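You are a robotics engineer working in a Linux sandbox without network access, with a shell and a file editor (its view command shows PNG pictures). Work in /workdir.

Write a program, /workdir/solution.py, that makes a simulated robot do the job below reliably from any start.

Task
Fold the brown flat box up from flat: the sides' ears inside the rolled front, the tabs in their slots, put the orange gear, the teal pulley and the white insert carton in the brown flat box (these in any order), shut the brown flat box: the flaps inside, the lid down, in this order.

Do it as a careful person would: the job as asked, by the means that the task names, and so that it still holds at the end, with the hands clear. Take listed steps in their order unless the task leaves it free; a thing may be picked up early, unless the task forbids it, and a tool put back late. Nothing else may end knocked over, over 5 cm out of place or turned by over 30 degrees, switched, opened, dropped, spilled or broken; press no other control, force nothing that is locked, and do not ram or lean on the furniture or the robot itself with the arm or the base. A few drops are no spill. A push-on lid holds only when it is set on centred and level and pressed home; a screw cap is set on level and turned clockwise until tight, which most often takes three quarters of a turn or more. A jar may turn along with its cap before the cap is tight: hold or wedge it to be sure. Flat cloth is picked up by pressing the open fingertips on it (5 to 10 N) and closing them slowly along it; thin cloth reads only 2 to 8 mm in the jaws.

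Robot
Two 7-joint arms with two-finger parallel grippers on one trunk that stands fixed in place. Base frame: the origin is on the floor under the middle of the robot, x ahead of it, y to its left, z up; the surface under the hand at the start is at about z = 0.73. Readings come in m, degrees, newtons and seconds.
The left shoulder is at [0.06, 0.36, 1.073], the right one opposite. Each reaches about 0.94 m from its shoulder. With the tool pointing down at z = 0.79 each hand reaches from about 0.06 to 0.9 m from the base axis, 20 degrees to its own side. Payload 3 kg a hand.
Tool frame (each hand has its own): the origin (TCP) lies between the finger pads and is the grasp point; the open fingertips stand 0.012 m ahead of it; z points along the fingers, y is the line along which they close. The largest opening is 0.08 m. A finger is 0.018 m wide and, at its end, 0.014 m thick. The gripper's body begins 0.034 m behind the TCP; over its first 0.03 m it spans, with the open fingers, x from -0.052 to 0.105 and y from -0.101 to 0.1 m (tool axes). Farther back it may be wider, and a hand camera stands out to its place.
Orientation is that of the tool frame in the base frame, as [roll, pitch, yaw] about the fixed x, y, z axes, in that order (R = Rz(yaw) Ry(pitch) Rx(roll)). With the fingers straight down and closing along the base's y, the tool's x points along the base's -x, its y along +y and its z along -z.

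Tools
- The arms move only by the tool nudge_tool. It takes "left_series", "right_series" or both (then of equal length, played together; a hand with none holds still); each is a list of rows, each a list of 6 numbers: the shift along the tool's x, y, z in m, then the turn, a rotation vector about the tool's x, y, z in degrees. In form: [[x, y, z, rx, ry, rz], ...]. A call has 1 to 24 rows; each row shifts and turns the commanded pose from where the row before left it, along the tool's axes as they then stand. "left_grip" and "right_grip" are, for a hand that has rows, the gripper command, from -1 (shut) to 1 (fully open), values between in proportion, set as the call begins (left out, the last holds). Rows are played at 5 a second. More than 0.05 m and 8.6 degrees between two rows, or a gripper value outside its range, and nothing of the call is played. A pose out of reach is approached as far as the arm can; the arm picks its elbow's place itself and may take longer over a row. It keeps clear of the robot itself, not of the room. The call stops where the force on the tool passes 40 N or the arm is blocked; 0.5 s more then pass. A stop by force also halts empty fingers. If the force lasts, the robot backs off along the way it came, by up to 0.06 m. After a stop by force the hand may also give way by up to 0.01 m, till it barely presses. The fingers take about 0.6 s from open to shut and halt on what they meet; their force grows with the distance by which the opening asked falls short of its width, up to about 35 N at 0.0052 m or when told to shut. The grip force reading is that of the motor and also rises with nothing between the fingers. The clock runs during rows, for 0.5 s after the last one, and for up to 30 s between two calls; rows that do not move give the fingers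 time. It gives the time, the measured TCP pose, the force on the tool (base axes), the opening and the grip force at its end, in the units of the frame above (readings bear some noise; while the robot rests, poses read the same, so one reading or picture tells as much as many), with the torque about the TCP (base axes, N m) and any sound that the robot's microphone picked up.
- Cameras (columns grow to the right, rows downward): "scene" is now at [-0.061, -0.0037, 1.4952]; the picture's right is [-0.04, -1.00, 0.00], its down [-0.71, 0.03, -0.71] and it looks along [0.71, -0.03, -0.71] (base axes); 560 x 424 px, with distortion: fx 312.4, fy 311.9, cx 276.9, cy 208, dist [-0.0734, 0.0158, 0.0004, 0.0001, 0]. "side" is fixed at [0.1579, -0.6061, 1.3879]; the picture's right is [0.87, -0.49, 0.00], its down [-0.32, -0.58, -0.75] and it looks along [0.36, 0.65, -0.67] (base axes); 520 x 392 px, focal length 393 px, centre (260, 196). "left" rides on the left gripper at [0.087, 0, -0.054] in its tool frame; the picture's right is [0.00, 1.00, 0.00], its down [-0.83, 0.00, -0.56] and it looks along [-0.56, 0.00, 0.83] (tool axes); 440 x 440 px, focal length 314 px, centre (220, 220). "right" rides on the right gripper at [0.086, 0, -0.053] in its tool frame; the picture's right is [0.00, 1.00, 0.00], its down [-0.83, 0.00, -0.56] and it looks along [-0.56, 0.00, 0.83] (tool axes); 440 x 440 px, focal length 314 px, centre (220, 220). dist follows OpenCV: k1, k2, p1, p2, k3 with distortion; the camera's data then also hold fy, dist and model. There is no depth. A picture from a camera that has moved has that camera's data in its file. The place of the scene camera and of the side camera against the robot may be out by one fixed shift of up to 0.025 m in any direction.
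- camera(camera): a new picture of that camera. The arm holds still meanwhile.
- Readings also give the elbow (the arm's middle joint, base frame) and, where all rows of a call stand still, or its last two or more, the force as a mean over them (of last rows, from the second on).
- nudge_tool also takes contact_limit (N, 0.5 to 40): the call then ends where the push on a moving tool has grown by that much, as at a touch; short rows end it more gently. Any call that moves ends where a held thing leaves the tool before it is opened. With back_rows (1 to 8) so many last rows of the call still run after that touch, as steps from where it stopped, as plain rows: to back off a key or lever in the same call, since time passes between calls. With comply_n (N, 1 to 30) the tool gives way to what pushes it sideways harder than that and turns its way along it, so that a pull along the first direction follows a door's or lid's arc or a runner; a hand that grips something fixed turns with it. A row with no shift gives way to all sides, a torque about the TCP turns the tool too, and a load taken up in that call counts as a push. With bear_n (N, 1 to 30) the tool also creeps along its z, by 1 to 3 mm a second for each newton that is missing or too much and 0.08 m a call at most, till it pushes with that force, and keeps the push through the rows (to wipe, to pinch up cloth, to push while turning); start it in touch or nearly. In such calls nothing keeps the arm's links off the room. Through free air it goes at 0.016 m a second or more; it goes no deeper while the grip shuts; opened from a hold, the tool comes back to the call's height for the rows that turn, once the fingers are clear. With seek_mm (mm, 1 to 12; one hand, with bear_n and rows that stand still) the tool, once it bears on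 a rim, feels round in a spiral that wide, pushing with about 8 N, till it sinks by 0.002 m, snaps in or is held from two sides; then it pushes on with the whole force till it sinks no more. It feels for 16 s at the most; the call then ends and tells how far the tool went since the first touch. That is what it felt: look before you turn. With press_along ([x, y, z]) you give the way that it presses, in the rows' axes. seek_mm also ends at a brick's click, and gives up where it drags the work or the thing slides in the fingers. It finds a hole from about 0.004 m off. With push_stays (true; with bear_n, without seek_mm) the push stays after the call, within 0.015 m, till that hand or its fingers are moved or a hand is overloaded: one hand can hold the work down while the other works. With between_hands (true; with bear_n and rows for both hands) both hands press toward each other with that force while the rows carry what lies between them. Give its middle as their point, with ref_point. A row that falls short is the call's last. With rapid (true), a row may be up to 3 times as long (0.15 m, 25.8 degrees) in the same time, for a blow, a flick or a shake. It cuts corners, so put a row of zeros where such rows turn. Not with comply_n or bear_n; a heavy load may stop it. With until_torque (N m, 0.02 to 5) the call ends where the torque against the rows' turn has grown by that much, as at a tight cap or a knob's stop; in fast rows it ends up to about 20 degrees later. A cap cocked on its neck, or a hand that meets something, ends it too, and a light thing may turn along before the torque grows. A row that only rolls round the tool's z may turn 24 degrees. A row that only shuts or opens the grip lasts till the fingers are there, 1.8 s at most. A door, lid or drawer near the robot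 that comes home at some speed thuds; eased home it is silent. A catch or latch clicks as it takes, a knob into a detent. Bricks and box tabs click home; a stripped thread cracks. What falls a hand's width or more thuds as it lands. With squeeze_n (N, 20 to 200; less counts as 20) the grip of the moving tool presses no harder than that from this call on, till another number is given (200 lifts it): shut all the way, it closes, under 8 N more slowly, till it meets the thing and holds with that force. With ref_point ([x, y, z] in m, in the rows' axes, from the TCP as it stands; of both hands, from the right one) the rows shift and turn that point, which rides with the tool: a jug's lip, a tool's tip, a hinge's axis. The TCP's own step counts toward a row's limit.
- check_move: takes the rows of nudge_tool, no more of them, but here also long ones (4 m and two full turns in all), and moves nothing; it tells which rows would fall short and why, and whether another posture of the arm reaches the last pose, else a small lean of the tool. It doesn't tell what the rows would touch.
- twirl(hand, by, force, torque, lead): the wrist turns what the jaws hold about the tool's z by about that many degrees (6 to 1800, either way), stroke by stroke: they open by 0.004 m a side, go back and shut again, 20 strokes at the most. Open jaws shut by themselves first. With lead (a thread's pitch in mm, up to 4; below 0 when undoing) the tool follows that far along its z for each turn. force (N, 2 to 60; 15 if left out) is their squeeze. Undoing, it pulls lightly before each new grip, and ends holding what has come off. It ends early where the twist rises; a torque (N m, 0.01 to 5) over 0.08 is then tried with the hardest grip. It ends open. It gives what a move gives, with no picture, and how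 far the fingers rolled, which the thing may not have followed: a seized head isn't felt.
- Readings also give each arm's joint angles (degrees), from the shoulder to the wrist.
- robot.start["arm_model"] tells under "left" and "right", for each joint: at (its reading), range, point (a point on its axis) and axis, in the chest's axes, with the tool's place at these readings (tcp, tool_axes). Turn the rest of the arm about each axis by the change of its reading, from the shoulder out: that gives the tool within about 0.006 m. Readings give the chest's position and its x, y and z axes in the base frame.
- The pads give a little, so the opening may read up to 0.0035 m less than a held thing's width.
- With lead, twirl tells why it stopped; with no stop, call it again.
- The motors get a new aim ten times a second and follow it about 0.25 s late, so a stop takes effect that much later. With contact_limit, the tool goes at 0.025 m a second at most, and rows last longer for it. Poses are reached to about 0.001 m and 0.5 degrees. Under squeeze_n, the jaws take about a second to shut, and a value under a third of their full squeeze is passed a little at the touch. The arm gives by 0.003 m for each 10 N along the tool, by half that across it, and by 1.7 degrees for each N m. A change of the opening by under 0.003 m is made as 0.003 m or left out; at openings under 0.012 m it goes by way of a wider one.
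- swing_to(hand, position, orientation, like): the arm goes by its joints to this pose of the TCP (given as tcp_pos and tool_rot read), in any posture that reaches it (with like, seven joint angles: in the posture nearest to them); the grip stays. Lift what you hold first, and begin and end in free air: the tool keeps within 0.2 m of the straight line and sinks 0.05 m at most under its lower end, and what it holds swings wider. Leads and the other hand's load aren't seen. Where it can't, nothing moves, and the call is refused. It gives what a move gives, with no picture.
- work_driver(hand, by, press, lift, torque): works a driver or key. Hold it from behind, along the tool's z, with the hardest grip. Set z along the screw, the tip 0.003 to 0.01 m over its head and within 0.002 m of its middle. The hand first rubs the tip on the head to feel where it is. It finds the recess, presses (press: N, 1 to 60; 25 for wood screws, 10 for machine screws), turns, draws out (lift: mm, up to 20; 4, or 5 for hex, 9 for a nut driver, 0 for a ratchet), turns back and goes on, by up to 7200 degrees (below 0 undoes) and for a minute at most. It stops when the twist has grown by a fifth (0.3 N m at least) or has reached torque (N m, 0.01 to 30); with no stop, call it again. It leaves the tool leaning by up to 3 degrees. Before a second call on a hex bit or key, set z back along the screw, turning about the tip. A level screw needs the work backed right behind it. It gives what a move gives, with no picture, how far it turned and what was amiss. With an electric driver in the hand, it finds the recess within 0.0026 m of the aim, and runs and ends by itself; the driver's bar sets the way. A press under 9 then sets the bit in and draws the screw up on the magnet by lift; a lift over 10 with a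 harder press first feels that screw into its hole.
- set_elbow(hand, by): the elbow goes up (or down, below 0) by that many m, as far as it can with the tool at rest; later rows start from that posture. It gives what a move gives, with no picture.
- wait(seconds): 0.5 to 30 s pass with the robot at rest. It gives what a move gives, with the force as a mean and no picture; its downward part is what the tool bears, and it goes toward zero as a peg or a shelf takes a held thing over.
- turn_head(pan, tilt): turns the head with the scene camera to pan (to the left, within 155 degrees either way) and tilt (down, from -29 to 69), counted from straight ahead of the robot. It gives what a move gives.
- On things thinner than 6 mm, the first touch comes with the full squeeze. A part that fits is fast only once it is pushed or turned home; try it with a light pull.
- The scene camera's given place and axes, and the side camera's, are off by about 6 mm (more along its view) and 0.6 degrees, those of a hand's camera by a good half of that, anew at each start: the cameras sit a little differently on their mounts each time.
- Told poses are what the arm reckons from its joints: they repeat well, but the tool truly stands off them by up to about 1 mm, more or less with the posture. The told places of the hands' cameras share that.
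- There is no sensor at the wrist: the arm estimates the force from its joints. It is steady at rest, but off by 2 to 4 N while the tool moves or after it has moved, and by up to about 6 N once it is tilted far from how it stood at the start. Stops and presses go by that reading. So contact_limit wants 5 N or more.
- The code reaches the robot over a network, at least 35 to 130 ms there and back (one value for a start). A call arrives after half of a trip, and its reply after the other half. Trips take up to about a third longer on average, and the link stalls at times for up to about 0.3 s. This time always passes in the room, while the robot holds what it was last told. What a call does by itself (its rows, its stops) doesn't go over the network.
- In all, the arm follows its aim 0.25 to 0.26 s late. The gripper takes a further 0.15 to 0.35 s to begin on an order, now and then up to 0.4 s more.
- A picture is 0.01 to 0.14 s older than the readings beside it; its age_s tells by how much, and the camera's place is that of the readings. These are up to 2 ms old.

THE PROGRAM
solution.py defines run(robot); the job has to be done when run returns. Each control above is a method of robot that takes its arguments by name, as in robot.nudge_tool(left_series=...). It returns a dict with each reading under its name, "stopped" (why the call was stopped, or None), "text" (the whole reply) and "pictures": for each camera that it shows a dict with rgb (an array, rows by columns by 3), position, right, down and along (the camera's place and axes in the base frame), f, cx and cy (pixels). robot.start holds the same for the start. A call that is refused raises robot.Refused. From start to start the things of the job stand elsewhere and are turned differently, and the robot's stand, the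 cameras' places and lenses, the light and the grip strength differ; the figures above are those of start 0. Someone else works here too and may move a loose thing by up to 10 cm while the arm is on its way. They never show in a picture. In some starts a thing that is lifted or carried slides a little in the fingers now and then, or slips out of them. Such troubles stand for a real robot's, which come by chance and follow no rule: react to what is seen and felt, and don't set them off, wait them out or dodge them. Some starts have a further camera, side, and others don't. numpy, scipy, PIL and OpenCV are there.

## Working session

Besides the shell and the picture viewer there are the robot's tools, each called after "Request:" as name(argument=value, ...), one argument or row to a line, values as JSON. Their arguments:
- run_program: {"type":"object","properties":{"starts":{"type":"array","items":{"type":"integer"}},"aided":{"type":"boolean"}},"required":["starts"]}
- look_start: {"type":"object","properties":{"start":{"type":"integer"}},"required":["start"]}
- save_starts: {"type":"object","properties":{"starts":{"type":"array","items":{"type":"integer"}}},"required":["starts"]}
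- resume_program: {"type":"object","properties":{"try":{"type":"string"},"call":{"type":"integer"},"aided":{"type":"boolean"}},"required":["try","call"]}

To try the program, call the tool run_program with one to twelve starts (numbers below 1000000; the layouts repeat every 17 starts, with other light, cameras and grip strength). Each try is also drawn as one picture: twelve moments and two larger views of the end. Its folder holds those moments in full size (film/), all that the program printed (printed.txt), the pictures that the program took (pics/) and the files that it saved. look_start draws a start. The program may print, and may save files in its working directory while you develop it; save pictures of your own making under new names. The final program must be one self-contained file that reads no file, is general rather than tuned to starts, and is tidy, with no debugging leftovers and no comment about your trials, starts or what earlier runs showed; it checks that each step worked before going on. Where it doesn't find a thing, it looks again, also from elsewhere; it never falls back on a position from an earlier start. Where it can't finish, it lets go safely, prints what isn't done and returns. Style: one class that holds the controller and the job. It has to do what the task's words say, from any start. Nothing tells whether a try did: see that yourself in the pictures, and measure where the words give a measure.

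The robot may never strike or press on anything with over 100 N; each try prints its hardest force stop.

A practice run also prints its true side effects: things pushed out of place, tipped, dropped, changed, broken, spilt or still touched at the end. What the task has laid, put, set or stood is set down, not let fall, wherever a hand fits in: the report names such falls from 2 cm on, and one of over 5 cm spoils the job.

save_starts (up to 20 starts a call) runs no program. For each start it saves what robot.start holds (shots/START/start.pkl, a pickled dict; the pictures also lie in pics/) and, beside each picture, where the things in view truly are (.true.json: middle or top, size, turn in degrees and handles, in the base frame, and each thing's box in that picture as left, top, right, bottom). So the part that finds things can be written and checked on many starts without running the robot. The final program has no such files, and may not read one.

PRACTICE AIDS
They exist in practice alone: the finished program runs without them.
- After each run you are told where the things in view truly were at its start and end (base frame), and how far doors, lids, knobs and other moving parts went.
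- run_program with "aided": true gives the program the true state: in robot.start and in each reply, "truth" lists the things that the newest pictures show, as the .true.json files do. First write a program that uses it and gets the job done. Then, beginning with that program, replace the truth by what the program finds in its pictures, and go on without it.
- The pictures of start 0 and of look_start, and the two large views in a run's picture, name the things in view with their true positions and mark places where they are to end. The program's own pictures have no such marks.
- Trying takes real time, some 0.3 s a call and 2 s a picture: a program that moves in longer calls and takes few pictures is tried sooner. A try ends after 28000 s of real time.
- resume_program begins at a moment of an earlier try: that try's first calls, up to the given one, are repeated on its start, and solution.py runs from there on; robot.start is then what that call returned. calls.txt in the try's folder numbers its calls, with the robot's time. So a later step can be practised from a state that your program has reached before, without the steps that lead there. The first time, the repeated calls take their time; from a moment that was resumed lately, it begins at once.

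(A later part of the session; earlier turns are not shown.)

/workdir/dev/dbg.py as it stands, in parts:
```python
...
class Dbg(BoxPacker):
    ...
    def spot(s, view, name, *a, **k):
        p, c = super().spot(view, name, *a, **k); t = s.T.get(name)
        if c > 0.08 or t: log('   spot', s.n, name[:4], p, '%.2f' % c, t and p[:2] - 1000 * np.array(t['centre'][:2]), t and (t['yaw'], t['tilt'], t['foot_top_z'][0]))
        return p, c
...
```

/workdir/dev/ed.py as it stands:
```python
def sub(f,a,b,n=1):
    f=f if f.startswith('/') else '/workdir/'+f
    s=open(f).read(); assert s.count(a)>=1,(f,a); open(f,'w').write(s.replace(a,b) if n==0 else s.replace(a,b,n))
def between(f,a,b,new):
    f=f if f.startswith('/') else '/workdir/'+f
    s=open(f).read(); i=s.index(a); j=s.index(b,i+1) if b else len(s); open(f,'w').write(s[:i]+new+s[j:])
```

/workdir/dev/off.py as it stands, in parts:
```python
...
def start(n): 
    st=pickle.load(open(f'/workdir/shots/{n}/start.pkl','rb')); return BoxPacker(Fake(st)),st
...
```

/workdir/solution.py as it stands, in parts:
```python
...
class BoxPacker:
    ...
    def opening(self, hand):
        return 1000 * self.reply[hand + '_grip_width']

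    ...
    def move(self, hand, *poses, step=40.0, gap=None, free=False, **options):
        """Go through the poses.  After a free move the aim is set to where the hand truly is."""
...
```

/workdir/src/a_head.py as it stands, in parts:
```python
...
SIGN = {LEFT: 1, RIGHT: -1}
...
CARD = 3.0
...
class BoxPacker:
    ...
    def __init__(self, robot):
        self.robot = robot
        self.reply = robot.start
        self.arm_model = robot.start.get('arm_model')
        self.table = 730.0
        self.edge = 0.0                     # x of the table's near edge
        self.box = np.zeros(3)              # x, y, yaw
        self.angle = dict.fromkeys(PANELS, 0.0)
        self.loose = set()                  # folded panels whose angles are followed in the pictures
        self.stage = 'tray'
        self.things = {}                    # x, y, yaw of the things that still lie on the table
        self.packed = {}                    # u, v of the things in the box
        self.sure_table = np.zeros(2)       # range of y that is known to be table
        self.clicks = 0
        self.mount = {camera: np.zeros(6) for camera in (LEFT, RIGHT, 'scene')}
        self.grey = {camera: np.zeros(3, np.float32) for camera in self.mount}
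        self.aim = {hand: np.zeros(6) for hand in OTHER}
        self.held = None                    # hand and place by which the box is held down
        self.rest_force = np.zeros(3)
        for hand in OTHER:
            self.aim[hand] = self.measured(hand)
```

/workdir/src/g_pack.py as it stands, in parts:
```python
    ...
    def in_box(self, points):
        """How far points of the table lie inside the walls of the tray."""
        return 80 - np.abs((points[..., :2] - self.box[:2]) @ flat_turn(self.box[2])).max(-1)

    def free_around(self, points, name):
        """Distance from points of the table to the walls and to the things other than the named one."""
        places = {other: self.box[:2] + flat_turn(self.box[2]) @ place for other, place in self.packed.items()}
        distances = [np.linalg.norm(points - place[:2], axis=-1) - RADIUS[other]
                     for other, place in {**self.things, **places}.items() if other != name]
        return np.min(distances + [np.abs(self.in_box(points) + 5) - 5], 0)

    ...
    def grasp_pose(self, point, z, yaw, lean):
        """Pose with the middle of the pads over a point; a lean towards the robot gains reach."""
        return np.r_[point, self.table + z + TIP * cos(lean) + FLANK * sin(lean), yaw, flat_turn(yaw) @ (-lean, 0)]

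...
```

```bash
cd /workdir && cat src/f_fold.py
```

```text
    # --------------------------------------------------------------- folding

    @staticmethod
    def crease(panel, along):
        """A point on a panel's crease, the way out from it, and the panel's width."""
        _, point, out, outline, _ = PANELS[panel]
        out = np.array(out, float)
        return point + along * np.abs(out[::-1]), out, ((np.array(outline) - point) @ out).max()

    def pad_grip(self, hand, out, gap):
        """Yaw, lean and offset that bring the pad of the outer finger to a free edge, clear of the other arm."""
        away = np.array([0, SIGN[hand] * abs(out[0])])
        return -90 * away[1], 225 / (gap + FINGER) * out + 22 * away, gap / 2 * out + FLANK * away

    def lift(self, hand, crease, out, width, gap=80, tops=(32, 60), least_push=5.5):
        """Prise up the free edge of a flat panel with the pad of the outer finger while the other hand holds.

        Friction alone carries the edge, so the pad pushes in farther each time that it slips off.
        """
        yaw, lean, offset = self.pad_grip(hand, out, gap)

        def pad(distance, z):
            return self.on_box(*(crease + out * distance), z, yaw, lean, offset)

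        def stroke(push, top, brace=0):
            nonlocal crease
            self.move(hand, pad(width - 2.5, floor), step=3)
            crease = crease + out * ((self.tip(hand, offset)[:2] - crease) @ out - width)
            if brace:
                self.press(OTHER[hand], -brace * out)
            radius = width - push
            self.move(hand, pad(radius, floor), step=1)
            self.move(hand, *[pad(radius * cos(a), floor + radius * sin(a)) for a in np.linspace(0, top, 25)[1:]])
            borne = self.force(hand)[:2] @ out
            self.move(hand, pad(width + 9, radius * sin(top)), step=10, free=True)
            return borne > 5

        self.reach(hand, pad(width + 6, 9), gap)
        self.move(hand, pad(width + 6, -2), step=4)
        floor = self.tip(hand, offset)[2]
        if floor < -1.2:
            floor = 0.7
            self.move(hand, pad(width + 6, floor))
        for push in np.arange(least_push, 10.1, 1.5):
            caught = stroke(push, tops[0], 1.5 + push)
            self.move(hand, pad(width + 9, floor + 3), step=10, free=True)
            if caught:
                stroke(5.5, tops[1])
                break

    @staticmethod
    def push_point(width, angle, lowest):
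        """Distance from the crease and height of a fingertip that holds a panel at this angle from outside."""
        if angle <= 90:
            return width * cos(angle) + 1.5 * sin(angle) - 1, max(width * sin(angle) - 1.5 * cos(angle) - 8.5, lowest)
        return (width - 10) * cos(angle) + 1.5 * sin(angle) - 1, 1.5 + (width - 10) * sin(angle) - 1.5 * cos(angle)

    def fold(self, hand, panel, along, top, linger=8):
        """Push a raised side or wing over beyond upright and keep it there until the crease has set."""
        crease, out, width = self.crease(panel, along)

        def pad(distance, z):
            return self.on_box(*(crease + out * distance), z, *self.pad_grip(hand, out, 80))

        def push(a):
            return pad(*self.push_point(width, a, 4))

        if np.linalg.norm(self.aim[hand] - pad(width + 9, 4)) > 45:
            self.reach(hand, pad(width + 9, 4), 80)
        self.move(hand, pad(width + 9, 4), *[push(a) for a in np.linspace(15, top, int(top / 9))])
        self.call('wait', seconds=linger)
        self.move(hand, *[push(a) for a in np.linspace(top - 5, top / 2 - 10, 9)], free=True)
        self.angle[panel] = 0.625 * top - 8
        self.loose.add(panel)

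    def raise_panel(self, hand, panel, along, view, least=18, **options):
        """Raise a panel a little unless it is seen raised already.  True if it stays up."""
        self.look(hand, 0, view, -90 * SIGN[hand], unsure=[panel] * (panel in self.loose))
        if self.angle[panel] < least:
            self.lift(hand, *self.crease(panel, along), **options)
            self.angle[panel] = 28
            self.look(hand, 0, view, -90 * SIGN[hand], unsure=[panel])
        return self.angle[panel] >= least

    def lift_side(self, side, hand=RIGHT, shift=0):
        if self.angle[side + ' side'] >= 18:
            return True
        self.hold(OTHER[hand], shift, -22 * SIGN[hand], 30)
        return self.raise_panel(hand, side + ' side', 40 * SIGN[hand], 100 * SIGN[hand])

    def fold_side(self, side):
        panel = side + ' side'
        if not self.lift_side(side):
            return False
        self.hold_front()
        self.fold(RIGHT, panel, 12, 145)
        self.look(RIGHT, 0, -20, 90, unsure=[panel])
        return self.angle[panel] > 72

    def hold_front(self):
        if self.held != (LEFT, 0, 172):
            self.reach(RIGHT, self.on_box(0, -150, 80, 90))
            self.hold(LEFT, 0, 172, 15)
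            self.look(RIGHT, 0, -20, 90)

    def hold_lid(self):
        if self.held != (RIGHT, 0, -185):
            self.hold(RIGHT, 0, -185, 15)
            self.look(LEFT, 0, 60, -90)

    def fold_ear(self, side, end):
        """Take an ear between the fingers and swing it round its upright crease."""
        s, t = (1 if side == 'far' else -1), (1 if end == 'front' else -1)
        hand = LEFT if end == 'front' else RIGHT
        if end == 'front':
            self.hold_lid()
        else:
            self.hold_front()

        def grip(a):
            return self.on_box(s * (87.5 - 40 * sin(a)), t * (83.2 + 40 * cos(a)), 30, s * t * (a - 90))

        self.reach(hand, self.on_box(s * 95, t * 123, 30, -s * t * 90), 50)
        self.move(hand, grip(0))
        self.jaws(hand, 0, squeeze_n=20)
        gripped = 1 < self.opening(hand) < 6
        if gripped:
            self.move(hand, *[grip(a) for a in np.linspace(0, 148, 20)[1:]])
            self.call('wait', seconds=7)
            self.move(hand, *[grip(a) for a in np.linspace(148, 86, 9)[1:]])
            self.angle[f'{side} {end} ear'] = 86
        self.jaws(hand, 24)
        self.rise(hand)
        return gripped

    def lift_front(self):
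        """Prise up the free edge of the front, then swing the whole front up by it.  True if it stays well up."""
        def pad(a, out=0):
            return self.on_box(0, HALF + 100 * cos(a) + out, 2 + 80 * sin(a), 0, (0, 4 + a / 7), (0, 25))

        def edge_height():
            return 54.4 * sin(self.angle['front']) + 52.5 * sin(self.angle['front'] + self.angle['inner wall'])

        chain = ('front', 'inner wall')
        if self.angle['front'] >= 20:
            return True
        self.reach(LEFT, self.on_box(0, 150, 160, -20))
        self.hold(RIGHT, 0, -92, 0, across=False)
        self.look(LEFT, 0, 130, -20, unsure=[panel for panel in chain if panel in self.loose])
        if edge_height() < 10:
            self.lift(LEFT, np.array([0, 141]), np.array([0, 1]), 52.5)
            self.angle['inner wall'] = 22
            self.look(LEFT, 0, 130, -20, unsure=['inner wall'])
        if edge_height() < 10:
            return False
        first = np.interp(edge_height(), (20, 75), (0, 43))
        self.reach(LEFT, pad(first, 16), 50, 110)
        self.move(LEFT, *[pad(a) for a in np.linspace(first, 88, 24)])
        self.call('wait', seconds=6)
        self.move(LEFT, pad(88, 50), self.raised(pad(88, 100), 105), step=10, free=True)
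        self.angle.update({'front': 30, 'inner wall': 36})
        self.look(LEFT, 0, 130, -20, unsure=chain)
        return self.angle['front'] >= 20

    def roll_front(self):
        """Roll the front over the ears with the back of one finger, then pinch it until the tabs click."""
        def pad(v, z, gap, lean=0):
            return self.on_box(0, v, z, 0, (0, lean), (0, -gap / 2))

        if not self.lift_front():
            return False
        self.hold_lid()
        self.reach(LEFT, pad(210, 30, 0, 10), 0, 120)
        self.move(LEFT, pad(192, 36, 0, 10), pad(174, 54, 0, 10), pad(139, 72, 0, 10), pad(127, 72, 0, 15), step=6)
        self.angle.update(dict.fromkeys(('front', 'rim', 'inner wall'), 50))
        self.jaws(LEFT, 52)
        self.move(LEFT, *[pad(v, z, 52, 15) for v, z in ((70, 74), (55, 70), (42, 63))], step=4)
        self.move(LEFT, *[pad(v, z, 52, 15) for v, z in ((47, 63), (50, 63), (50, 57), (50.5, 51), (53, 40))], step=2)
        for a, lean in ((35, 12), (50, 8), (62, 4)):
            v, z = 80.1 - 33 * cos(a) - 1.5 * sin(a), 54 - 33 * sin(a) + 1.5 * cos(a)
            self.insist(LEFT, pad(v, z, 91 - v, lean), gap=91 - v, step=3)
        if not self.seat_tabs():
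            return False
        self.stage = 'lid'
        self.loose.clear()
        self.angle.update({'front': 90, 'rim': 84, 'inner wall': 96, 'near side': 90, 'far side': 90,
                           'near front ear': 90, 'far front ear': 90})
        self.look(LEFT, 0, 40, -90, 200)
        return True

    def seat_tabs(self):
        """Draw the inner wall upright with one finger and bear on the rim with the palm until both tabs click."""
        def go(v, z, **options):
            self.insist(LEFT, self.on_box(0, v, z, 0), step=2, **options)

        self.clicks, wall = 0, 83
        go(wall, 20, gap=20)
        for pull in (11, 10, 12, 9, 13):
            go(wall, 14, gap=14)
            self.jaws(LEFT, 0)
            wall = self.tip(LEFT)[1]
            go(wall, 15, gap=22)
            go(wall + pull, 15)
            go(wall + pull, 5)
            go(wall + pull, -2)
            if self.clicks < 2:
                go(wall + pull - 2, -2)
                go(wall + pull + 1, -2)
            if self.clicks >= 2:
                break
        go(wall + 4, 15)
        self.jaws(LEFT, 30 if self.clicks >= 2 else 80)
        return self.clicks >= 2

    # -------------------------------------------------------- moving the box

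    def room(self, boxes, strips):
        """Distance from the strips to the nearest thing on the table, for many places of the box."""
        room = np.full(boxes.shape[:-1], 999.0)
        for name, place in self.things.items():
            x, y, c, s = place[0] - boxes[..., 0], place[1] - boxes[..., 1], cos(boxes[..., 2]), sin(boxes[..., 2])
            u, v = np.abs(c * x + s * y), c * y - s * x
            for half, low, high in strips:
                apart = np.hypot(np.maximum(u - half, 0), np.maximum(np.maximum(low - v, v - high), 0))
                room = np.minimum(room, apart - RADIUS[name])
        return room

    def drag_path(self, targets, count):
        """Places on the way to each target: the box draws away first and turns later."""
        share = np.linspace(0, 1, count + 1)[1:, None, None]
        return self.box + (targets - self.box) * share ** np.array([1, 0.7, 1.5])

    def best_place(self):
        """Where the box should lie for the present stage, or None if it may stay."""
        needs = STAGES[self.stage]
        boxes = np.array([self.box] + list(itertools.product(range(500, 721, 5), range(-300, 41, 5), (-4, 0, 4, 8))))

        def point(u, v):
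            return boxes[:, :2] + np.einsum('ijn,j->ni', flat_turn(boxes[:, 2]), (u, v))

        def lack(have, want):
            return np.maximum(want - have, 0)

        cost = 0.01 * np.linalg.norm(boxes - self.box, axis=1) + 0.2 * np.abs(boxes[:, 2]) + lack(8, abs(boxes[:, 2]))
        cost[0] -= 4
        for hand, u, v, lean in needs['reach']:
            poses = np.c_[point(u, v + TIP * sin(lean)), np.tile([self.table + 20, 0], (len(boxes), 1)),
                          point(0, lean) - point(0, 0)]
            slack = self.slack(hand, poses)
            cost += 0.1 * lack(slack, 35) + 0.3 * lack(slack, 25) + 2 * lack(slack, 12)
        room = self.room(boxes, needs['covers'] + needs['uses'])
        cost += 0.15 * lack(room, 35) + lack(room, 12)
        cost[1:] += lack(self.room(self.drag_path(boxes[1:], 6), needs['covers']).min(0), 10)
        for v in (HALF, -215):
            inside = point(-HALF, v)[:, 0] - self.edge
            cost += 0.03 * lack(inside, 80) + lack(inside, 20)
        cost += lack(point(0, -215)[:, 1], self.sure_table[0]) + lack(self.sure_table[1], point(0, 100)[:, 1])
        return boxes[cost.argmin()] if cost.argmin() else None

    def place_box(self):
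        """Drag the box by its near wall to where both arms can work on it.  True if it lies there."""
        target = self.best_place()
        if target is None:
            return True
        hand = LEFT if self.stage == 'tray' and self.box[2] < 5 else RIGHT

        def grip(box, z=0):
            z += 20 if self.stage == 'tray' else 28
            return self.on_box(-HALF, 32 * SIGN[hand], z, -90 * SIGN[hand], (0, 15 * SIGN[hand]), box=box)

        if self.angle['near side'] < 70:
            if not self.lift_side('near', hand, 22):
                return False
            self.fold(hand, 'near side', 40 * SIGN[hand], 90, linger=0.5)
            self.move(hand, grip(self.box))
        else:
            self.park(OTHER[hand])
            self.look(hand, 0, 0, -90 * SIGN[hand])
            self.reach(hand, grip(self.box), 30)
        self.jaws(hand, 0)
        if not 1 < self.opening(hand) < 6:
            raise RuntimeError('the near wall is not between the fingers')
        self.park(OTHER[hand])
        self.move(hand, *[grip(box, 1) for box in self.drag_path(target[None], 20)[:, 0]], grip(target), step=12)
        self.box = target
        self.jaws(hand, 80 if self.angle['near side'] < 70 else 30)
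        self.look(hand, 0, 0, -90 * SIGN[hand], 220, unsure=['near side'] if self.stage == 'tray' else [])
        self.park(hand)
        return np.linalg.norm((self.box - target) * (1, 1, 3)) < 20
```

```bash
cd /workdir && cat src/g_pack.py src/h_shut.py src/z_job.py; cat dev/x_drop.py; cat dev/build.py
```

```text
    # --------------------------------------------------------------- packing

    def in_box(self, points):
        """How far points of the table lie inside the walls of the tray."""
        return 80 - np.abs((points[..., :2] - self.box[:2]) @ flat_turn(self.box[2])).max(-1)

    def free_around(self, points, name):
        """Distance from points of the table to the walls and to the things other than the named one."""
        places = {other: self.box[:2] + flat_turn(self.box[2]) @ place for other, place in self.packed.items()}
        distances = [np.linalg.norm(points - place[:2], axis=-1) - RADIUS[other]
                     for other, place in {**self.things, **places}.items() if other != name]
        return np.min(distances + [np.abs(self.in_box(points) + 5) - 5], 0)

    def hand_for(self, point):
        pose = self.tool_pose(np.r_[point, self.table], 0)
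        hand = LEFT if self.slack(LEFT, pose) > min(self.slack(RIGHT, pose), 15) else RIGHT
        self.park(OTHER[hand])
        return hand

    def locate(self, name):
        """See a thing from close above, searching the table for it if it is not where it was."""
        for _ in range(3):
            point = self.things[name][:2]
            hand = self.hand_for(point)
            view = self.peer(hand, point, 0, 130, 13)
            if self.in_box(point) > 0:
                self.follow(view)
            place, contrast = self.spot(view, name, point, (130, 130))
            if contrast > 0.115:
                self.things[name] = place
                if np.linalg.norm(place[:2] - point) < 20:
                    return True
            elif not self.find_things([name]):
                break
        return False

    def best_grasp(self, hand, name, point, grasps):
        """Of the grasps (yaw, width), the one that leaves the fingers the most room, with its least lean."""
        def merit(grasp):
            yaw, width, lean = grasp
            across = np.outer((-1, 1), flat_turn(yaw)[:, 1])
            fingers = self.free_around(point + across * (width / 2 + 13), name).min()
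            palm = self.in_box(point + 90 * across).max() > -30 > self.in_box(point)
            slack = self.slack(hand, self.grasp_pose(point, 8, yaw, lean))
            return (min(fingers, 20) + 3 * min(slack, 12) - 6 * palm - 0.5 * lean - 0.1 * width
                    - 0.02 * abs(yaw + 30 * SIGN[hand]))

        return max(((yaw, width, lean) for yaw, width in grasps if -135 < yaw * SIGN[hand] < 60
                    for lean in (0, 15, 28)), key=merit)

    def grasp_pose(self, point, z, yaw, lean):
        """Pose with the middle of the pads over a point; a lean towards the robot gains reach."""
        return np.r_[point, self.table + z + TIP * cos(lean) + FLANK * sin(lean), yaw, flat_turn(yaw) @ (-lean, 0)]

    def set_down_place(self, hand, name, in_box):
        """A free place in the box, or else one on the table from where the thing can be taken upright."""
        if in_box:
            wanted = self.box[:2] + flat_turn(self.box[2]) @ BERTH[name]
        else:
            wanted = self.things[name][:2]
        points = wanted + np.mgrid[-200:201:5, -200:201:5].reshape(2, -1).T
        free = self.free_around(points, name) - RADIUS[name]
        if in_box:
            lack = np.maximum(8 - free, 0) + np.maximum(RADIUS[name] + 18 - self.in_box(points), 0)
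        else:
            poses = np.c_[points, np.tile([self.table + 20, 0, 0, 0], (len(points), 1))]
            lack = np.maximum([30 - free, 45 - self.slack(hand, poses), self.in_box(points),
                               points[:, 1] + 20 - self.sure_table[1]], 0).sum(0)
        return points[(np.linalg.norm(points - wanted, axis=1) + 10 * lack).argmin()]

    def take(self, hand, name):
        """Grip a thing where it was last seen.  Gives the yaw and lean of the hand, or None if the grip is amiss."""
        point, turned = self.things[name][:2], self.things[name][2]
        if name == CARTON:
            grasps = [(turned + 90 * k, 50 if k % 2 else 36) for k in range(-4, 3)]
        else:
            grasps = [(yaw, 2 * RADIUS[name]) for yaw in range(-180, 180, 10)]
        yaw, width, lean = self.best_grasp(hand, name, point, grasps)
        self.reach(hand, self.grasp_pose(point, 34, yaw, lean), width + 18)
        if self.move(hand, self.grasp_pose(point, 7 + CARD * (self.in_box(point) > 0), yaw, lean), step=5, contact_limit=9):
            self.jaws(hand, 0, squeeze_n=20 if name == CARTON else 200)
            if abs(self.opening(hand) + 1 - width) < 4:
                return yaw, lean
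            self.jaws(hand, width + 18)
        return None

    def carry(self, name):
        """Set a thing down in the box (True), or nearer to the robot if it needs a leaning hand."""
        hand = self.hand_for(self.things[name][:2])
        grasp = self.take(hand, name)
        if grasp is None:
            return False
        (yaw, lean), width = grasp, self.opening(hand)
        target = self.set_down_place(hand, name, not lean)
        if not lean:
            yaw = self.best_grasp(hand, name, target, [(self.box[2] + 90 * k, width) for k in (-1, 0, 1)])[0]
        try:
            self.move(hand, self.raised(self.aim[hand], 72), step=20)
            self.move(hand, self.grasp_pose(target, 72, yaw, lean), step=25)
            self.move(hand, self.grasp_pose(target, 24, yaw, lean), step=15)
            self.move(hand, self.grasp_pose(target, 7 + CARD * (not lean), yaw, lean), step=3, contact_limit=7)
        except RuntimeError as stop:
            if 'left the tool' not in str(stop):
                raise
            self.things[name][:2] = self.aim[hand][:2]
            return False
        self.things[name] = np.r_[target, 0]
        self.jaws(hand, width + 12)
        return not lean

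    def pack(self, name):
        """True once the thing has been set down in the box and is seen there, clear of where the flaps go."""
        set_down = False
        for _ in range(7):
            if not self.locate(name):
                return False
            if set_down and self.in_box(self.things[name]) > min(RADIUS[name], 25) + 8:
                self.packed[name] = (self.things.pop(name)[:2] - self.box[:2]) @ flat_turn(self.box[2])
                return True
            set_down = self.carry(name)
        return False


    # -------------------------------------------------------------- shutting

    def fold_wing(self, side):
        panel = side + ' wing'
        self.hold(LEFT, 0, -155, 18, 60)
        if not self.raise_panel(RIGHT, panel, -216, -260):
            return False
        self.fold(RIGHT, panel, -245, 158)
        self.look(RIGHT, 0, -260, 90, unsure=[panel])
        return self.angle[panel] > 84

    def fold_flap(self):
        """Bend the front flap only so far that it will still press on the front wall from inside."""
        crease, _, width = self.crease('flap', 0)

        def flank(distance, z):
            return self.on_box(0, crease[1] - distance, z, 90, (0, -10), (0, FLANK))

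        def push(a):
            return flank(*self.push_point(width, a, 7))

        self.reach(RIGHT, self.on_box(0, -330, 100, 90))
        self.hold(LEFT, 0, -185, 22, 60)
        if not self.raise_panel(RIGHT, 'flap', 0, -300, least=12, gap=40, tops=(28, 48), least_push=7):
            return False
        self.reach(RIGHT, flank(width + 9, 8), 50)
        self.move(RIGHT, *[push(a) for a in np.linspace(15, 100, 14)])
        self.call('wait', seconds=8)
        self.move(RIGHT, *[push(a) for a in np.linspace(95, 35, 7)], free=True)
        self.angle['flap'] = 59
        self.look(RIGHT, 0, -300, 90, unsure=['flap'])
        return self.angle['flap'] > 48

    def pin(self, v=83, z=51):
        """Pose of the left hand, lying low, with the edge of its fingertips on the rolled front."""
        return self.on_box(0, v, z, -90, (0, 55), (0, FLANK))

    def hold_rim(self):
        if self.held != (LEFT, 0, 83):
            self.reach(LEFT, self.pin(110, 100), 60, 100)
            self.look(RIGHT, 0, -150, 90, 240)
            self.move(LEFT, self.pin(z=62), free=True)
            self.rest_force = self.force(LEFT)
            self.move(LEFT, self.pin(), step=3)
            self.press(LEFT, down=14)
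            self.held = (LEFT, 0, 83)

    @staticmethod
    def lid_point(back, slope, along, off=0.0):
        """v and z of a point so far along the lid and off its outer face, given the slopes of back and lid."""
        return (-HALF - 51.3 * cos(back) - along * cos(slope) - off * sin(slope),
                1.5 + 51.3 * sin(back) + along * sin(slope) - off * cos(slope))

    def raise_lid(self):
        """Lift the lid by its flap until the creases keep it off the table."""
        def grip(slope, out=20):
            flap = 65 + 0.85 * slope
            v, z = self.lid_point(0.7 * slope, slope, 163)
            return self.on_box(0, v - out * cos(flap), z + out * sin(flap), 0, (0, flap - 90))

        self.hold_rim()
        self.reach(RIGHT, grip(0, 80), 30)
        self.move(RIGHT, grip(0))
        self.jaws(RIGHT, 0, squeeze_n=20)
        gripped = 1 < self.opening(RIGHT) < 6
        if gripped:
            self.move(RIGHT, *[grip(slope) for slope in np.linspace(0, 80, 20)[1:]])
            self.call('wait', seconds=6)
            self.move(RIGHT, *[grip(slope) for slope in np.linspace(80, 40, 8)[1:]])
            self.angle.update(back=22, lid=8)
        self.jaws(RIGHT, 30)
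        self.move(RIGHT, grip(40 * gripped, 70), free=True)
        return gripped

    def shut_lid(self):
        """Swing the lid over with the right hand while the left one steers the flap in behind the front."""
        def sweep(slope, along=None, yaw=90):
            along = along or np.interp(slope, (15, 35, 110, 136), (156, 143, 138, 100))
            lean = np.interp(slope, (15, 30, 70), (-45, -56, -40))
            off = 1.5 + FLANK * abs(sin(slope - lean))
            return self.on_box(0, *self.lid_point(min(0.75 * slope, 90), slope, along, off), yaw, (0, lean))

        def lower(slope):
            lean = np.interp(slope, (156, 186), (-38, -8))
            off = 1.5 + FINGER * max(sin(slope - lean), 0)
            along = np.interp(slope, (140, 156), (69, 77))
            return self.on_box(0, *self.lid_point(90, slope, along, off), 0, (0, lean), (0, 40))

        def check_lid():
            if np.linalg.norm((self.measured(RIGHT) - self.aim[RIGHT])[:3]) > 5:
                raise RuntimeError('the lid is stuck')

        def flank(v, z):
            return self.on_box(0, v, z, -90, (0, 40), (0, -FLANK))

        def steer(slope, bend):
            v, z = self.lid_point(90, slope, 163)
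            flap, out = slope + bend, min(25, z - 68)
            return flank(v - out * cos(flap) - 1.5 * sin(flap), z + out * sin(flap) - 1.5 * cos(flap))

        self.hold_rim()
        self.move(RIGHT, self.on_box(0, -370, 200, 45, (0, -10)), self.on_box(0, -370, 110, 90, (0, -45)),
                  self.on_box(0, -345, 50, 90, (0, -45)), sweep(15), gap=0)
        self.move(RIGHT, *[sweep(slope) for slope in np.linspace(15, 132, 24)[1:]])
        self.angle.update(back=50, lid=25)
        self.move(RIGHT, sweep(138, 70), sweep(138, 70, 0), step=10)
        self.move(RIGHT, lower(140), gap=80, step=8)
        self.move(RIGHT, *[lower(slope) for slope in (142, 144, 146, 148)])
        check_lid()
        self.held = None
        self.move_both(self.pin(z=60), lower(150), 3)
        self.move_both(self.pin(140, 78), lower(156), 4)
        check_lid()
        self.move(LEFT, flank(135, 135), steer(156, 35))
        self.move(LEFT, *[steer(156, bend) for bend in (45, 55, 65, 75, 85, 95, 104)], step=4)
        for slope in (160, 163, 166, 169):
            self.move_both(steer(slope, 104), lower(slope), 4)
        self.move(LEFT, flank(90, 72), flank(140, 120), free=True)
        self.move(RIGHT, lower(174), lower(178), lower(181), step=2)
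        self.call('wait', seconds=8)
        self.rise(RIGHT, 260)
        return self.lid_is_down()

    def lid_is_down(self):
        self.park(LEFT)
        self.angle.update(back=88, lid=92, flap=85)
        self.loose.clear()
        self.look(RIGHT, 0, -10, 0, 260, unsure=['lid'])
        return self.angle['lid'] > 87

    # ------------------------------------------------------------------- job

    def let_go(self):
        """Free the fingers and back the hands away from the work and from each other."""
        for hand in sorted(OTHER, key=lambda hand: -self.aim[hand][2]):
            with contextlib.suppress(RuntimeError):
                self.jaws(hand, max(self.opening(hand) + 10, 24))
            with contextlib.suppress(RuntimeError):
                self.rise(hand)
            with contextlib.suppress(RuntimeError):
                self.move(hand, self.aim[hand] + (-20, 80 * SIGN[hand], 50, 0, 0, 0), free=True)

    def recover(self):
        """Let go, find the box again and bring it back within reach."""
        self.let_go()
        self.find_box()
        self.place_box()

    def steps(self):
        yield 'the cameras calibrated', self.calibrate
        yield 'the three things found', partial(self.find_things, RADIUS)
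        yield 'the blank brought within reach', self.place_box
        for side in ('near', 'far'):
            yield f'the {side} side raised', partial(self.lift_side, side)
        for side in ('far', 'near'):
            yield f'the {side} side folded up', partial(self.fold_side, side)
        for end, side in itertools.product(('back', 'front'), ('far', 'near')):
            yield f'the {side} {end} ear folded in', partial(self.fold_ear, side, end)
        yield 'the front raised', self.lift_front
        yield 'the front rolled over and its tabs in their slots', self.roll_front
        yield 'the things found again', partial(self.find_things, RADIUS)
        yield 'the tray brought within reach', self.place_box
        for name in RADIUS:
            yield f'the {name} put in', partial(self.pack, name)
        yield 'the box placed for shutting', self.place_box
        for side in ('near', 'far'):
            yield f'the {side} flap bent', partial(self.fold_wing, side)
        yield 'the front flap bent', self.fold_flap
        yield 'the lid raised', self.raise_lid
        yield 'the flaps inside and the lid down', self.shut_lid

    def attempt(self, step):
        troubled = False
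        for _ in range(5):
            try:
                if troubled:
                    self.recover()
                if step():
                    return True
                troubled = False
            except (RuntimeError, self.robot.Refused) as trouble:
                print('Trouble:', trouble)
                troubled = True
        return False

    def work(self):
        goals, steps = zip(*self.steps())
        for done, step in enumerate(steps):
            if not self.attempt(step):
                self.let_go()
                print('Not done:', '; '.join(goals[done:]))
                break
        for hand in OTHER:
            with contextlib.suppress(RuntimeError):
                self.park(hand)


def run(robot):
    BoxPacker(robot).work()

DROPS = {GEAR: (-40, 70, 0), PULLEY: (98, 20, 0), CARTON: (30, 74, 20)}
class Drop(Dbg):
    def steps(s):
        for k, (goal, step) in enumerate(super().steps()):
            yield goal, (s.experiment if k == 15 else step)
    def experiment(s):
        for name, (u, v, yaw) in DROPS.items():
            s.locate(name); hand = s.hand_for(s.things[name][:2]); g = s.take(hand, name)
            target = s.box[:2] + flat_turn(s.box[2]) @ (u, v)
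            s.move(hand, s.raised(s.aim[hand], 72), step=20)
            s.move(hand, s.grasp_pose(target, 72, yaw, 0), step=25)
            s.jaws(hand, 80); s.call('wait', seconds=3); s.things[name][:2] = target
            view = s.peer(hand, target, 0, 130, 13)
            log('DROP', name, s.T.get(name, {}).get('centre'), s.T.get(name, {}).get('tilt'))
            s.spot(view, name, target, (130, 130)); s.spot(view, name, target, (130, 130), False)
        return True
def run(robot):
    try: Drop(robot).work()
    except Exception: log(traceback.format_exc()[-900:])
import sys,glob,pickle
# build.py [final] [stop=N] [resume=RUN:STEP] [v] [extra=file]
A=dict(a.split('=') if '=' in a else (a,1) for a in sys.argv[1:])
s=''.join(open(f).read() for f in sorted(glob.glob('/workdir/src/*.py')))
if 'final' not in A:
    R=None
    if 'resume' in A:
        r,k=A['resume'].split(':'); d=glob.glob(f'/workdir/runs/{r}*')[0]; raw=open(f'{d}/state_{int(k):02d}.pkl','rb').read(); n=pickle.loads(raw)['n']
        R=(int(k),n,raw.hex()); print('resume',d.split('/')[-1],'call',n)
    s+=f"\nARM={pickle.load(open('/workdir/shots/0/start.pkl','rb'))['arm_model']!r}\nRESUME={R!r}\nSPLIT={A.get('split',0)}\nSTOP={A.get('stop',99)}\nONCE={'once' in A}\nVERBOSE={'v' in A}\nWATCH=[{A.get('watch','')}]\n"+open('/workdir/dev/dbg.py').read()
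    if 'extra' in A: s+=open(A['extra']).read()
open('/workdir/solution.py','w').write(s); compile(s,'s','exec')
```

Request:
resume_program(
  try="075_start115",
  call=259,
  aided=true,
)

```text
start 115: the program ran to its end; ended at 584 s after 52 calls; force stops 0; side effects: order gear was dropped, not set down; orange gear was let fall 5 cm into its place; teal pulley was let fall 5 cm into its place; white insert carton was let fall 4 cm into its place; picture: runs/076_start115/film.png
truly, at the start (base frame, m): brown flat box middle [0.539, -0.155, 0.731], turned -178.0 degrees; orange gear middle [0.538, 0.103, 0.741], turned -95.0 degrees; brown flat box inside top [0.539, -0.157, 0.733], turned -178.0 degrees; teal pulley middle [0.692, 0.058, 0.74], turned 108.0 degrees; white insert carton middle [0.767, 0.013, 0.74], turned -2.0 degrees; brown flat box back wall middle [0.542, -0.268, 0.731], turned to -0.0 degrees (shut 90.0, open 0.0); brown flat box lid middle [0.546, -0.375, 0.731], turned to 0.0 degrees (shut 90.0, open 0.0); brown flat box right back ear middle [0.43, -0.27, 0.731], turned to 0.0 degrees (shut 90.0, open 0.0); brown flat box right lid wing middle [0.444, -0.381, 0.731], turned to 0.0 degrees (shut 90.0, open 0.0); brown flat box left back ear middle [0.654, -0.264, 0.731], turned to 0.0 degrees (shut 90.0, open 0.0); brown flat box left lid wing middle [0.647, -0.375, 0.731], turned to 0.0 degrees (shut 90.0, open 0.0); brown flat box lid flap middle [0.549, -0.477, 0.731], turned to 0.0 degrees (shut 90.0, open 0.0); brown flat box right side middle [0.427, -0.159, 0.731], turned to 0.0 degrees (shut 90.0, open 0.0); brown flat box left side middle [0.651, -0.152, 0.731], turned to 0.0 degrees (shut 90.0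, open 0.0); brown flat box inner wall middle [0.534, 0.014, 0.731], turned to -0.0 degrees (shut 90.0, open 0.0); brown flat box wall top middle [0.535, -0.014, 0.731], turned to -0.0 degrees (shut 90.0, open 0.0)
truly, at the end (base frame, m): brown flat box middle [0.556, -0.102, 0.731], turned 180.0 degrees; orange gear middle [0.517, -0.044, 0.757], turned -1.0 degrees; brown flat box inside top [0.556, -0.104, 0.733], turned 180.0 degrees; teal pulley middle [0.682, -0.062, 0.74], turned 179.0 degrees; white insert carton middle [0.603, -0.042, 0.751], turned -5.0 degrees; brown flat box wall top middle [0.556, -0.018, 0.783], turned to 80.1 degrees (shut 90.0, open 0.0); brown flat box left front ear middle [0.614, -0.019, 0.758], turned to 89.6 degrees (shut 90.0, open 0.0); brown flat box inner wall middle [0.556, -0.022, 0.759], turned to 99.0 degrees (shut 90.0, open 0.0); brown flat box front wall middle [0.556, -0.015, 0.757], turned to 89.5 degrees (shut 90.0, open 0.0); brown flat box left side middle [0.643, -0.102, 0.757], turned to 88.8 degrees (shut 90.0, open 0.0); brown flat box right front ear middle [0.499, -0.018, 0.757], turned to 89.6 degrees (shut 90.0, open 0.0); brown flat box left back ear middle [0.614, -0.187, 0.758], turned to 86.0 degrees (shut 90.0, open 0.0); brown flat box right side middle [0.469, -0.102, 0.757], turned to 89.9 degrees (shut 90.0, open 0.0); brown flat box right back ear middle [0.497, -0.187, 0.757], turned to 85.7 degrees (shut 90.0, open 0.0); brown flat box back wall middle [0.555, -0.214, 0.732], turned to 0.1 degrees (shut 90.0, open 0.0); brown flat box lid flap middle [0.555, -0.424, 0.732], turned to 0.0 degrees (shut 90.0, open 0.0)
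truly, parts that move: brown flat box back wall turns from 90 (shut) to 0 (open) degrees: -0 at the start, -1.4 to 0.2 on the way, 0.1 at the end; brown flat box lid turns from 90 (shut) to 0 (open) degrees: 0 at the start, -0.1 to 1.1 on the way, -0.1 at the end; brown flat box right back ear turns from 90 (shut) to 0 (open) degrees: 0 at the start, -8.6 to 145.9 on the way, 85.7 at the end; brown flat box right lid wing turns from 90 (shut) to 0 (open) degrees: 0 at the start, 0 to 0.1 on the way, 0.1 at the end; brown flat box left back ear turns from 90 (shut) to 0 (open) degrees: 0 at the start, -7.5 to 145.8 on the way, 86 at the end; brown flat box left lid wing turns from 90 (shut) to 0 (open) degrees: 0 at the start, 0 to 0.4 on the way, 0.3 at the end; brown flat box lid flap turns from 90 (shut) to 0 (open) degrees: 0 at the start, 0 to 0 on the way, 0 at the end; brown flat box right side turns from 90 (shut) to 0 (open) degrees: 0 at the start, 0 to 140.2 on the way, 89.9 at the end
```

```bash
cd /workdir && tail -40 runs/076_start115/log.txt | cut -c1-200; ls runs/076_start115/pics | tail
```

```text
15 the orange gear put in call 259 t 516
   spot 263 oran [537. 103.   0.] 0.27 [-1.  0.] (-95.0, 0, 0.73)
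   grasp 264 left [537. 103.] [-30.  47.   0.]
DROP orange gear [0.517, -0.044, 0.757] 90
   spot 276 oran [527.8 -37.8   0. ] 0.15 [10.8  6.2] (-1.0, 90, 0.726)
   spot 276 oran [527.8 -37.8   0. ] 0.15 [10.8  6.2] (-1.0, 90, 0.726)
   spot 280 teal [690.  57.   0.] 0.38 [-2. -1.] (108.0, 0, 0.73)
   grasp 281 left [690.  57.] [-10.  42.   0.]
DROP teal pulley [0.682, -0.062, 0.74] 180
   spot 293 teal [679.3 -63.    0. ] 0.25 [-2.7 -1. ] (179.0, 180, 0.73)
   spot 293 teal [679.3 -63.    0. ] 0.25 [-2.7 -1. ] (179.0, 180, 0.73)
   spot 297 whit [766.  14. 176.] 0.41 [-1.  1.] (-2.0, 0, 0.73)
   grasp 298 left [766.  14.] [-4. 36.  0.]
DROP white insert carton [0.603, -0.042, 0.751] 90
   spot 310 whit [610.8 -46.4   2. ] 0.21 [ 7.8 -4.4] (-5.0, 90, 0.733)
   spot 310 whit [610.8 -47.4  -2. ] 0.73 [ 7.8 -5.4] (-5.0, 90, 0.733)
END 311 t 583 err [-0.8  0.8 -0.5] RI 84/80 ffe 90/90 iw 96/99 FR 90/90 fs 90/89 nfe 90/90 fbe 86/86 ns 90/90 nbe 86/86 BA 0/0 FL 0/0
325_left.json
325_left.png
338_left.json
338_left.png
342_left.json
342_left.png
356_left.json
356_left.png
357_scene.json
357_scene.png
```

View /workdir/runs/076_start115/film.png

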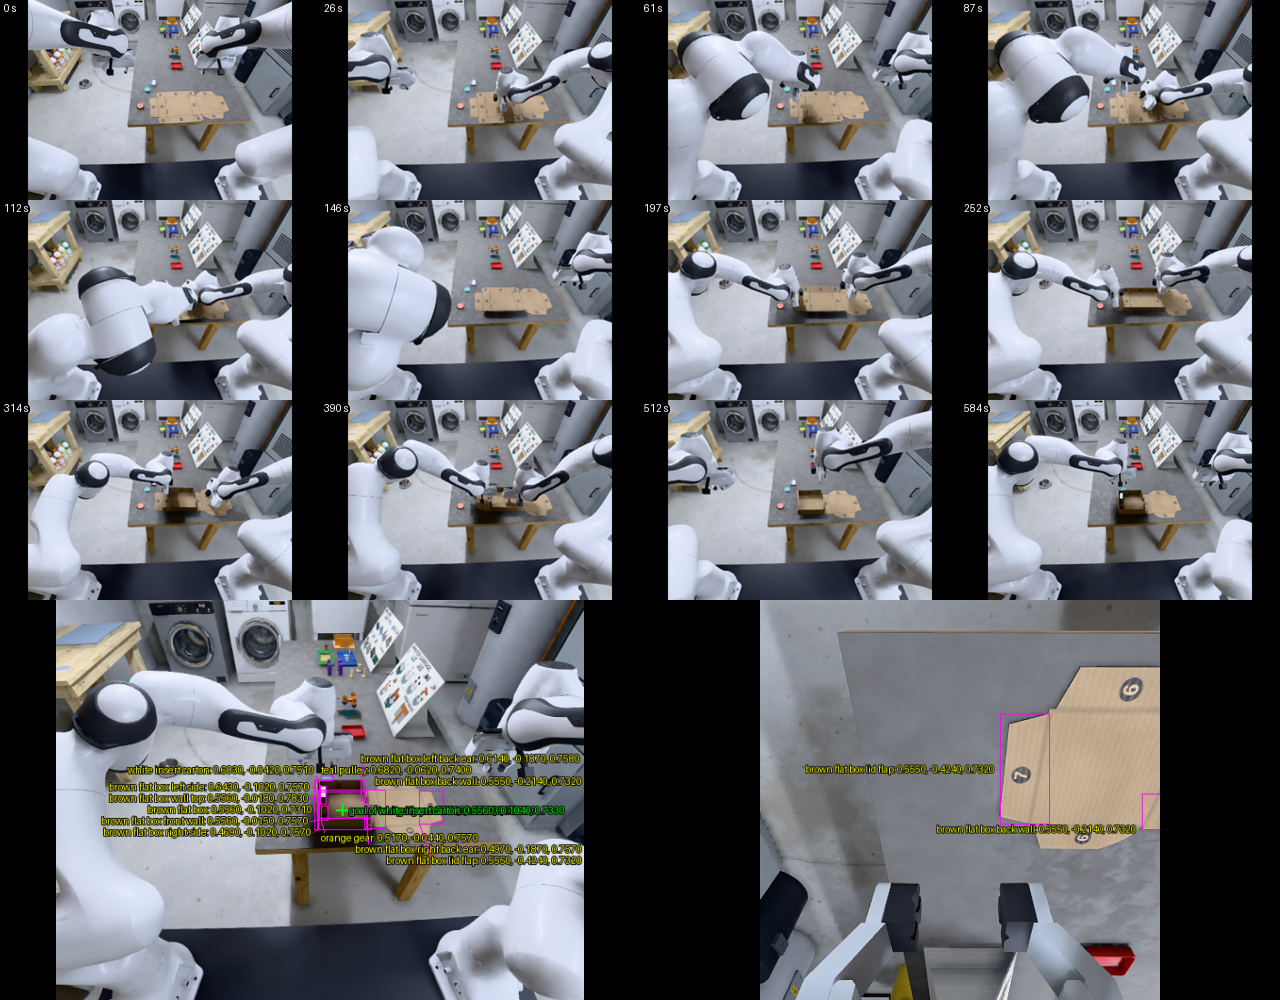

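```bash
cd /workdir && python3 - <<'E'
exec(open('/workdir/dev/ed.py').read())
sub('src/a_head.py',"robot.start.get('arm_model')","robot.start['arm_model']")
sub('src/a_head.py',"""        self.sure_table = np.zeros(2) ""","""        self.slipped = set()                # things that have left the fingers and may lie on any face
        self.sure_table = np.zeros(2) """)
sub('src/g_pack.py',"self.spot(view, name, point, (130, 130))","self.spot(view, name, point, (130, 130), labelled=name not in self.slipped)")
sub('src/g_pack.py',"""            fingers = self.free_around(point + across * (width / 2 + 13), name).min()
""","""            fingers = point + across * (width / 2 + 13)
            astride = np.prod(self.in_box(fingers) + 5) < 0
""")
sub('src/g_pack.py',"""            return (min(fingers, 20) + 3 * min(slack, 12) - 6 * palm - 0.5 * lean - 0.1 * width
                    - 0.02 * abs(yaw + 30 * SIGN[hand]))""","""            return (min(*self.free_around(fingers, name), 20) + 3 * min(slack, 12) - 30 * astride - 6 * palm
                    - 0.5 * lean - 0.1 * width - 0.02 * abs(yaw + 30 * SIGN[hand]))""")
sub('src/g_pack.py',"""            if abs(self.opening(hand) + 1 - width) < 4:""","""            if (15 if name in self.slipped else width - 5) < self.opening(hand) < width + 3:""")
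sub('src/g_pack.py',"""            self.things[name][:2] = self.aim[hand][:2]
""","""            self.things[name][:2] = self.aim[hand][:2]
            self.slipped.add(name)
""")
sub('src/g_pack.py',"""        if self.move(hand, self.grasp_pose(point, 7 + CARD * (self.in_box(point) > 0), yaw, lean), step=5, contact_limit=9):""","""        low = self.grasp_pose(point, 7 + CARD * (self.in_box(point) > 0), yaw, lean)
        if self.move(hand, low, step=5, contact_limit=9):""")
E
grep -n "arm_model\|ARM" dev/dbg.py | head; python3 dev/build.py final; awk 'length>120{print FILENAME": "FNR": "length}' solution.py; python3 -m pyflakes solution.py 2>/dev/null; cat dev/dbg.py | head -80
```

```text
30:    def reply_small(s): return {k: v for k, v in s.reply.items() if k not in ('pictures', 'truth', 'text', 'arm_model')}
81:            aim = s.aim; s.__dict__.update(pickle.loads(bytes.fromhex(RESUME[2]))); skip = RESUME[0]; s.arm_model = s.arm_model or ARM; s.grey = {k: np.r_[g, 4.6][:3].astype(np.float32) for k, g in s.grey.items()}
solution.py: 373: 122
solution.py: 564: 121


# ---- debug wrapper (not part of the final program)
import pickle, traceback
np.set_printoptions(precision=1, suppress=True, linewidth=250)
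LOG = open('log.txt', 'w', buffering=1)
JOINTS = open('joints.txt', 'w', buffering=1)
def log(*a): print(*a, file=LOG)
print_ = print
NAMES = {'back wall':'back','lid':'lid','right back ear':'near back ear','left back ear':'far back ear','right front ear':'near front ear','left front ear':'far front ear','right side':'near side','left side':'far side',
         'right lid wing':'near wing','left lid wing':'far wing','lid flap':'flap','front wall':'front','wall top':'rim','inner wall':'inner wall'}
def short(n): return ''.join(w[0] for w in n.split()) if ' ' in n else n[:2].upper()
class Dbg(BoxPacker):
    def __init__(s, robot):
        s.n = RESUME[1] if RESUME else 0; s.T = {}; s.peak = 0
        super().__init__(robot)
    def call(s, control, **kw):
        s.n += 1; super().call(control, **kw)
        print(s.n, s.k, [s.reply['left_joint angles'], s.reply['right_joint angles']], file=JOINTS)
        if s.reply.get('heard'): log('   heard', s.n, s.reply['heard'])
        if s.reply['stopped'] and 'as was asked' not in s.reply['stopped']: log('   STOP', s.n, s.reply['stopped'][:110], s.tip(LEFT), s.force(LEFT), s.tip(RIGHT), s.force(RIGHT))
        if s.k in WATCH and control in ('nudge_tool', 'wait') and any(s.aim[h][2] < 860 and (not s.held or s.held[0] != h) for h in OTHER): s.trace()
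        for k in s.reply:
            if 'out of reach' in k: log('   SHORT', s.n, k[:5], s.reply[k])
    def picture(s, camera):
        s.n += 1; out = s.robot.camera(camera=camera)
        s.T = {t['name'].replace('brown flat box ', ''): t for t in out.get('truth', [])}
        pickle.dump((s.state(), s.reply_small()), open('see_%03d_%s.pkl' % (s.n, camera), 'wb'))
        return s.prepare(camera, out['pictures'][camera])
    def reply_small(s): return {k: v for k, v in s.reply.items() if k not in ('pictures', 'truth', 'text', 'arm_model')}
    def state(s): return {k: v for k, v in s.__dict__.items() if k not in ('robot', 'reply', 'T')}
    def truth(s, all=False):
        t = s.T.get('brown flat box'); out = ''
        if t: out = 'err %s ' % (s.box - [t['centre'][0] * 1000, t['centre'][1] * 1000, t['yaw'] % 360 - 180])
        A = {NAMES[n]: t['now'] for n, t in s.T.items() if n in NAMES}
        return out + ' '.join('%s %.0f/%.0f' % (short(n), s.angle[n], a) for n, a in A.items() if abs(a - s.angle[n]) > (0.9 if all else 3.5) or n in s.new)
    new = (); k = 0; qs = []
    def spot(s, view, name, *a, **k):
        p, c = super().spot(view, name, *a, **k); t = s.T.get(name)
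        if c > 0.08 or t: log('   spot', s.n, name[:4], p, '%.2f' % c, t and p[:2] - 1000 * np.array(t['centre'][:2]), t and (t['yaw'], t['tilt'], t['foot_top_z'][0]))
        return p, c
    def best_grasp(s, *a):
        g = super().best_grasp(*a); log('   grasp', s.n, a[0], a[2], np.array(g)); return g
    def fit(s, views, cameras=()):
        q = super().fit(views, cameras); s.q = q; s.qs += [round(q[0], 2)]; return q
    def follow(s, view, unsure=()):
        s.new = unsure; s.qs = []
        try: super().follow(view, unsure)
        finally: log('   look', s.n, view['camera'][0], *s.qs, s.box, s.truth())
    def lift(s, *a, **k):
        n = s.n; super().lift(*a, **k); log('   lift', s.n - n, 'calls')
    def st(s, *t):
        s.picture('scene'); s.new = (); log('   st', s.n, *t, s.tip(LEFT), s.force(LEFT), s.tip(RIGHT), s.force(RIGHT), s.truth())
    last = {}
    def trace(s):
        s.n += 1; T = {t['name'].replace('brown flat box ', ''): t for t in s.robot.camera(camera='scene').get('truth', [])}
        A = {NAMES[n]: t['now'] for n, t in T.items() if n in NAMES}; t = T.get('brown flat box')
        ch = ' '.join('%s=%.0f' % (short(n), a) for n, a in A.items() if abs(a - s.last.get(n, 0)) > 1.5)
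        s.last = {**s.last, **{n: a for n, a in A.items() if abs(a - s.last.get(n, 0)) > 1.5}}
        b = t and '%s t%s' % (np.round(np.r_[flat_turn(s.box[2]).T @ (1000 * np.array(t['centre'][:2]) - s.box[:2]), t['yaw'] % 360 - 180 - s.box[2]]).astype(int), t['tilt'])
        H = [h for h in OTHER if s.aim[h][2] < 950 and (not s.held or s.held[0] != h)]
        log('    .', s.n - 1, *['%s %s %s g%.1f/%.0f' % (h[0], s.tip(h).round().astype(int), s.force(h).round().astype(int), s.opening(h), s.reply[h + '_grip_force']) for h in H if s.tip(h)[2] < 115 and (abs(s.tip(h)[1]) < 150 or s.k != 12)], b, ch, *(['H', s.force(s.held[0]).round().astype(int), s.tip(s.held[0])] if s.held else []))
    def play(s, paths, **o):
        n = len(next(iter(paths.values())))
        if not SPLIT or s.k not in WATCH or n < 20: return super().play(paths, **o)
        return all(super(Dbg, s).play({h: p[i:i + SPLIT] for h, p in paths.items()}, **o) for i in range(0, n, SPLIT))
    def swing(s, hand, pose, like):
        t, f = s.reply['time'], s.force(OTHER[hand]); ok = super().swing(hand, pose, like); s.swings = getattr(s, 'swings', 0) + 1
        if VERBOSE or not ok or np.abs(s.reply[hand + '_joint angles'] - np.array(like)).max() > 12: log('   swing', s.n, hand[0], ok, np.array(like), s.reply[hand + '_joint angles'], '%.1fs' % (s.reply['time'] - t), s.measured(hand) - pose, f, s.force(OTHER[hand]))
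        return ok
    def best_place(s):
        t = super().best_place(); log('   plan', s.box, '->', t, 'edge', s.edge); return t
    def calibrate(s):
        ok = super().calibrate(); log('   cal', np.array(s.q) * 100, 'table %.1f' % s.table, s.truth()); return ok
    def press(s, hand, *a, **k):
        super().press(hand, *a, **k)
        if VERBOSE: log('   press', s.n, s.tip(hand), s.force(hand) - s.rest_force)
    def work(s):
        skip = 0
        if RESUME:
```

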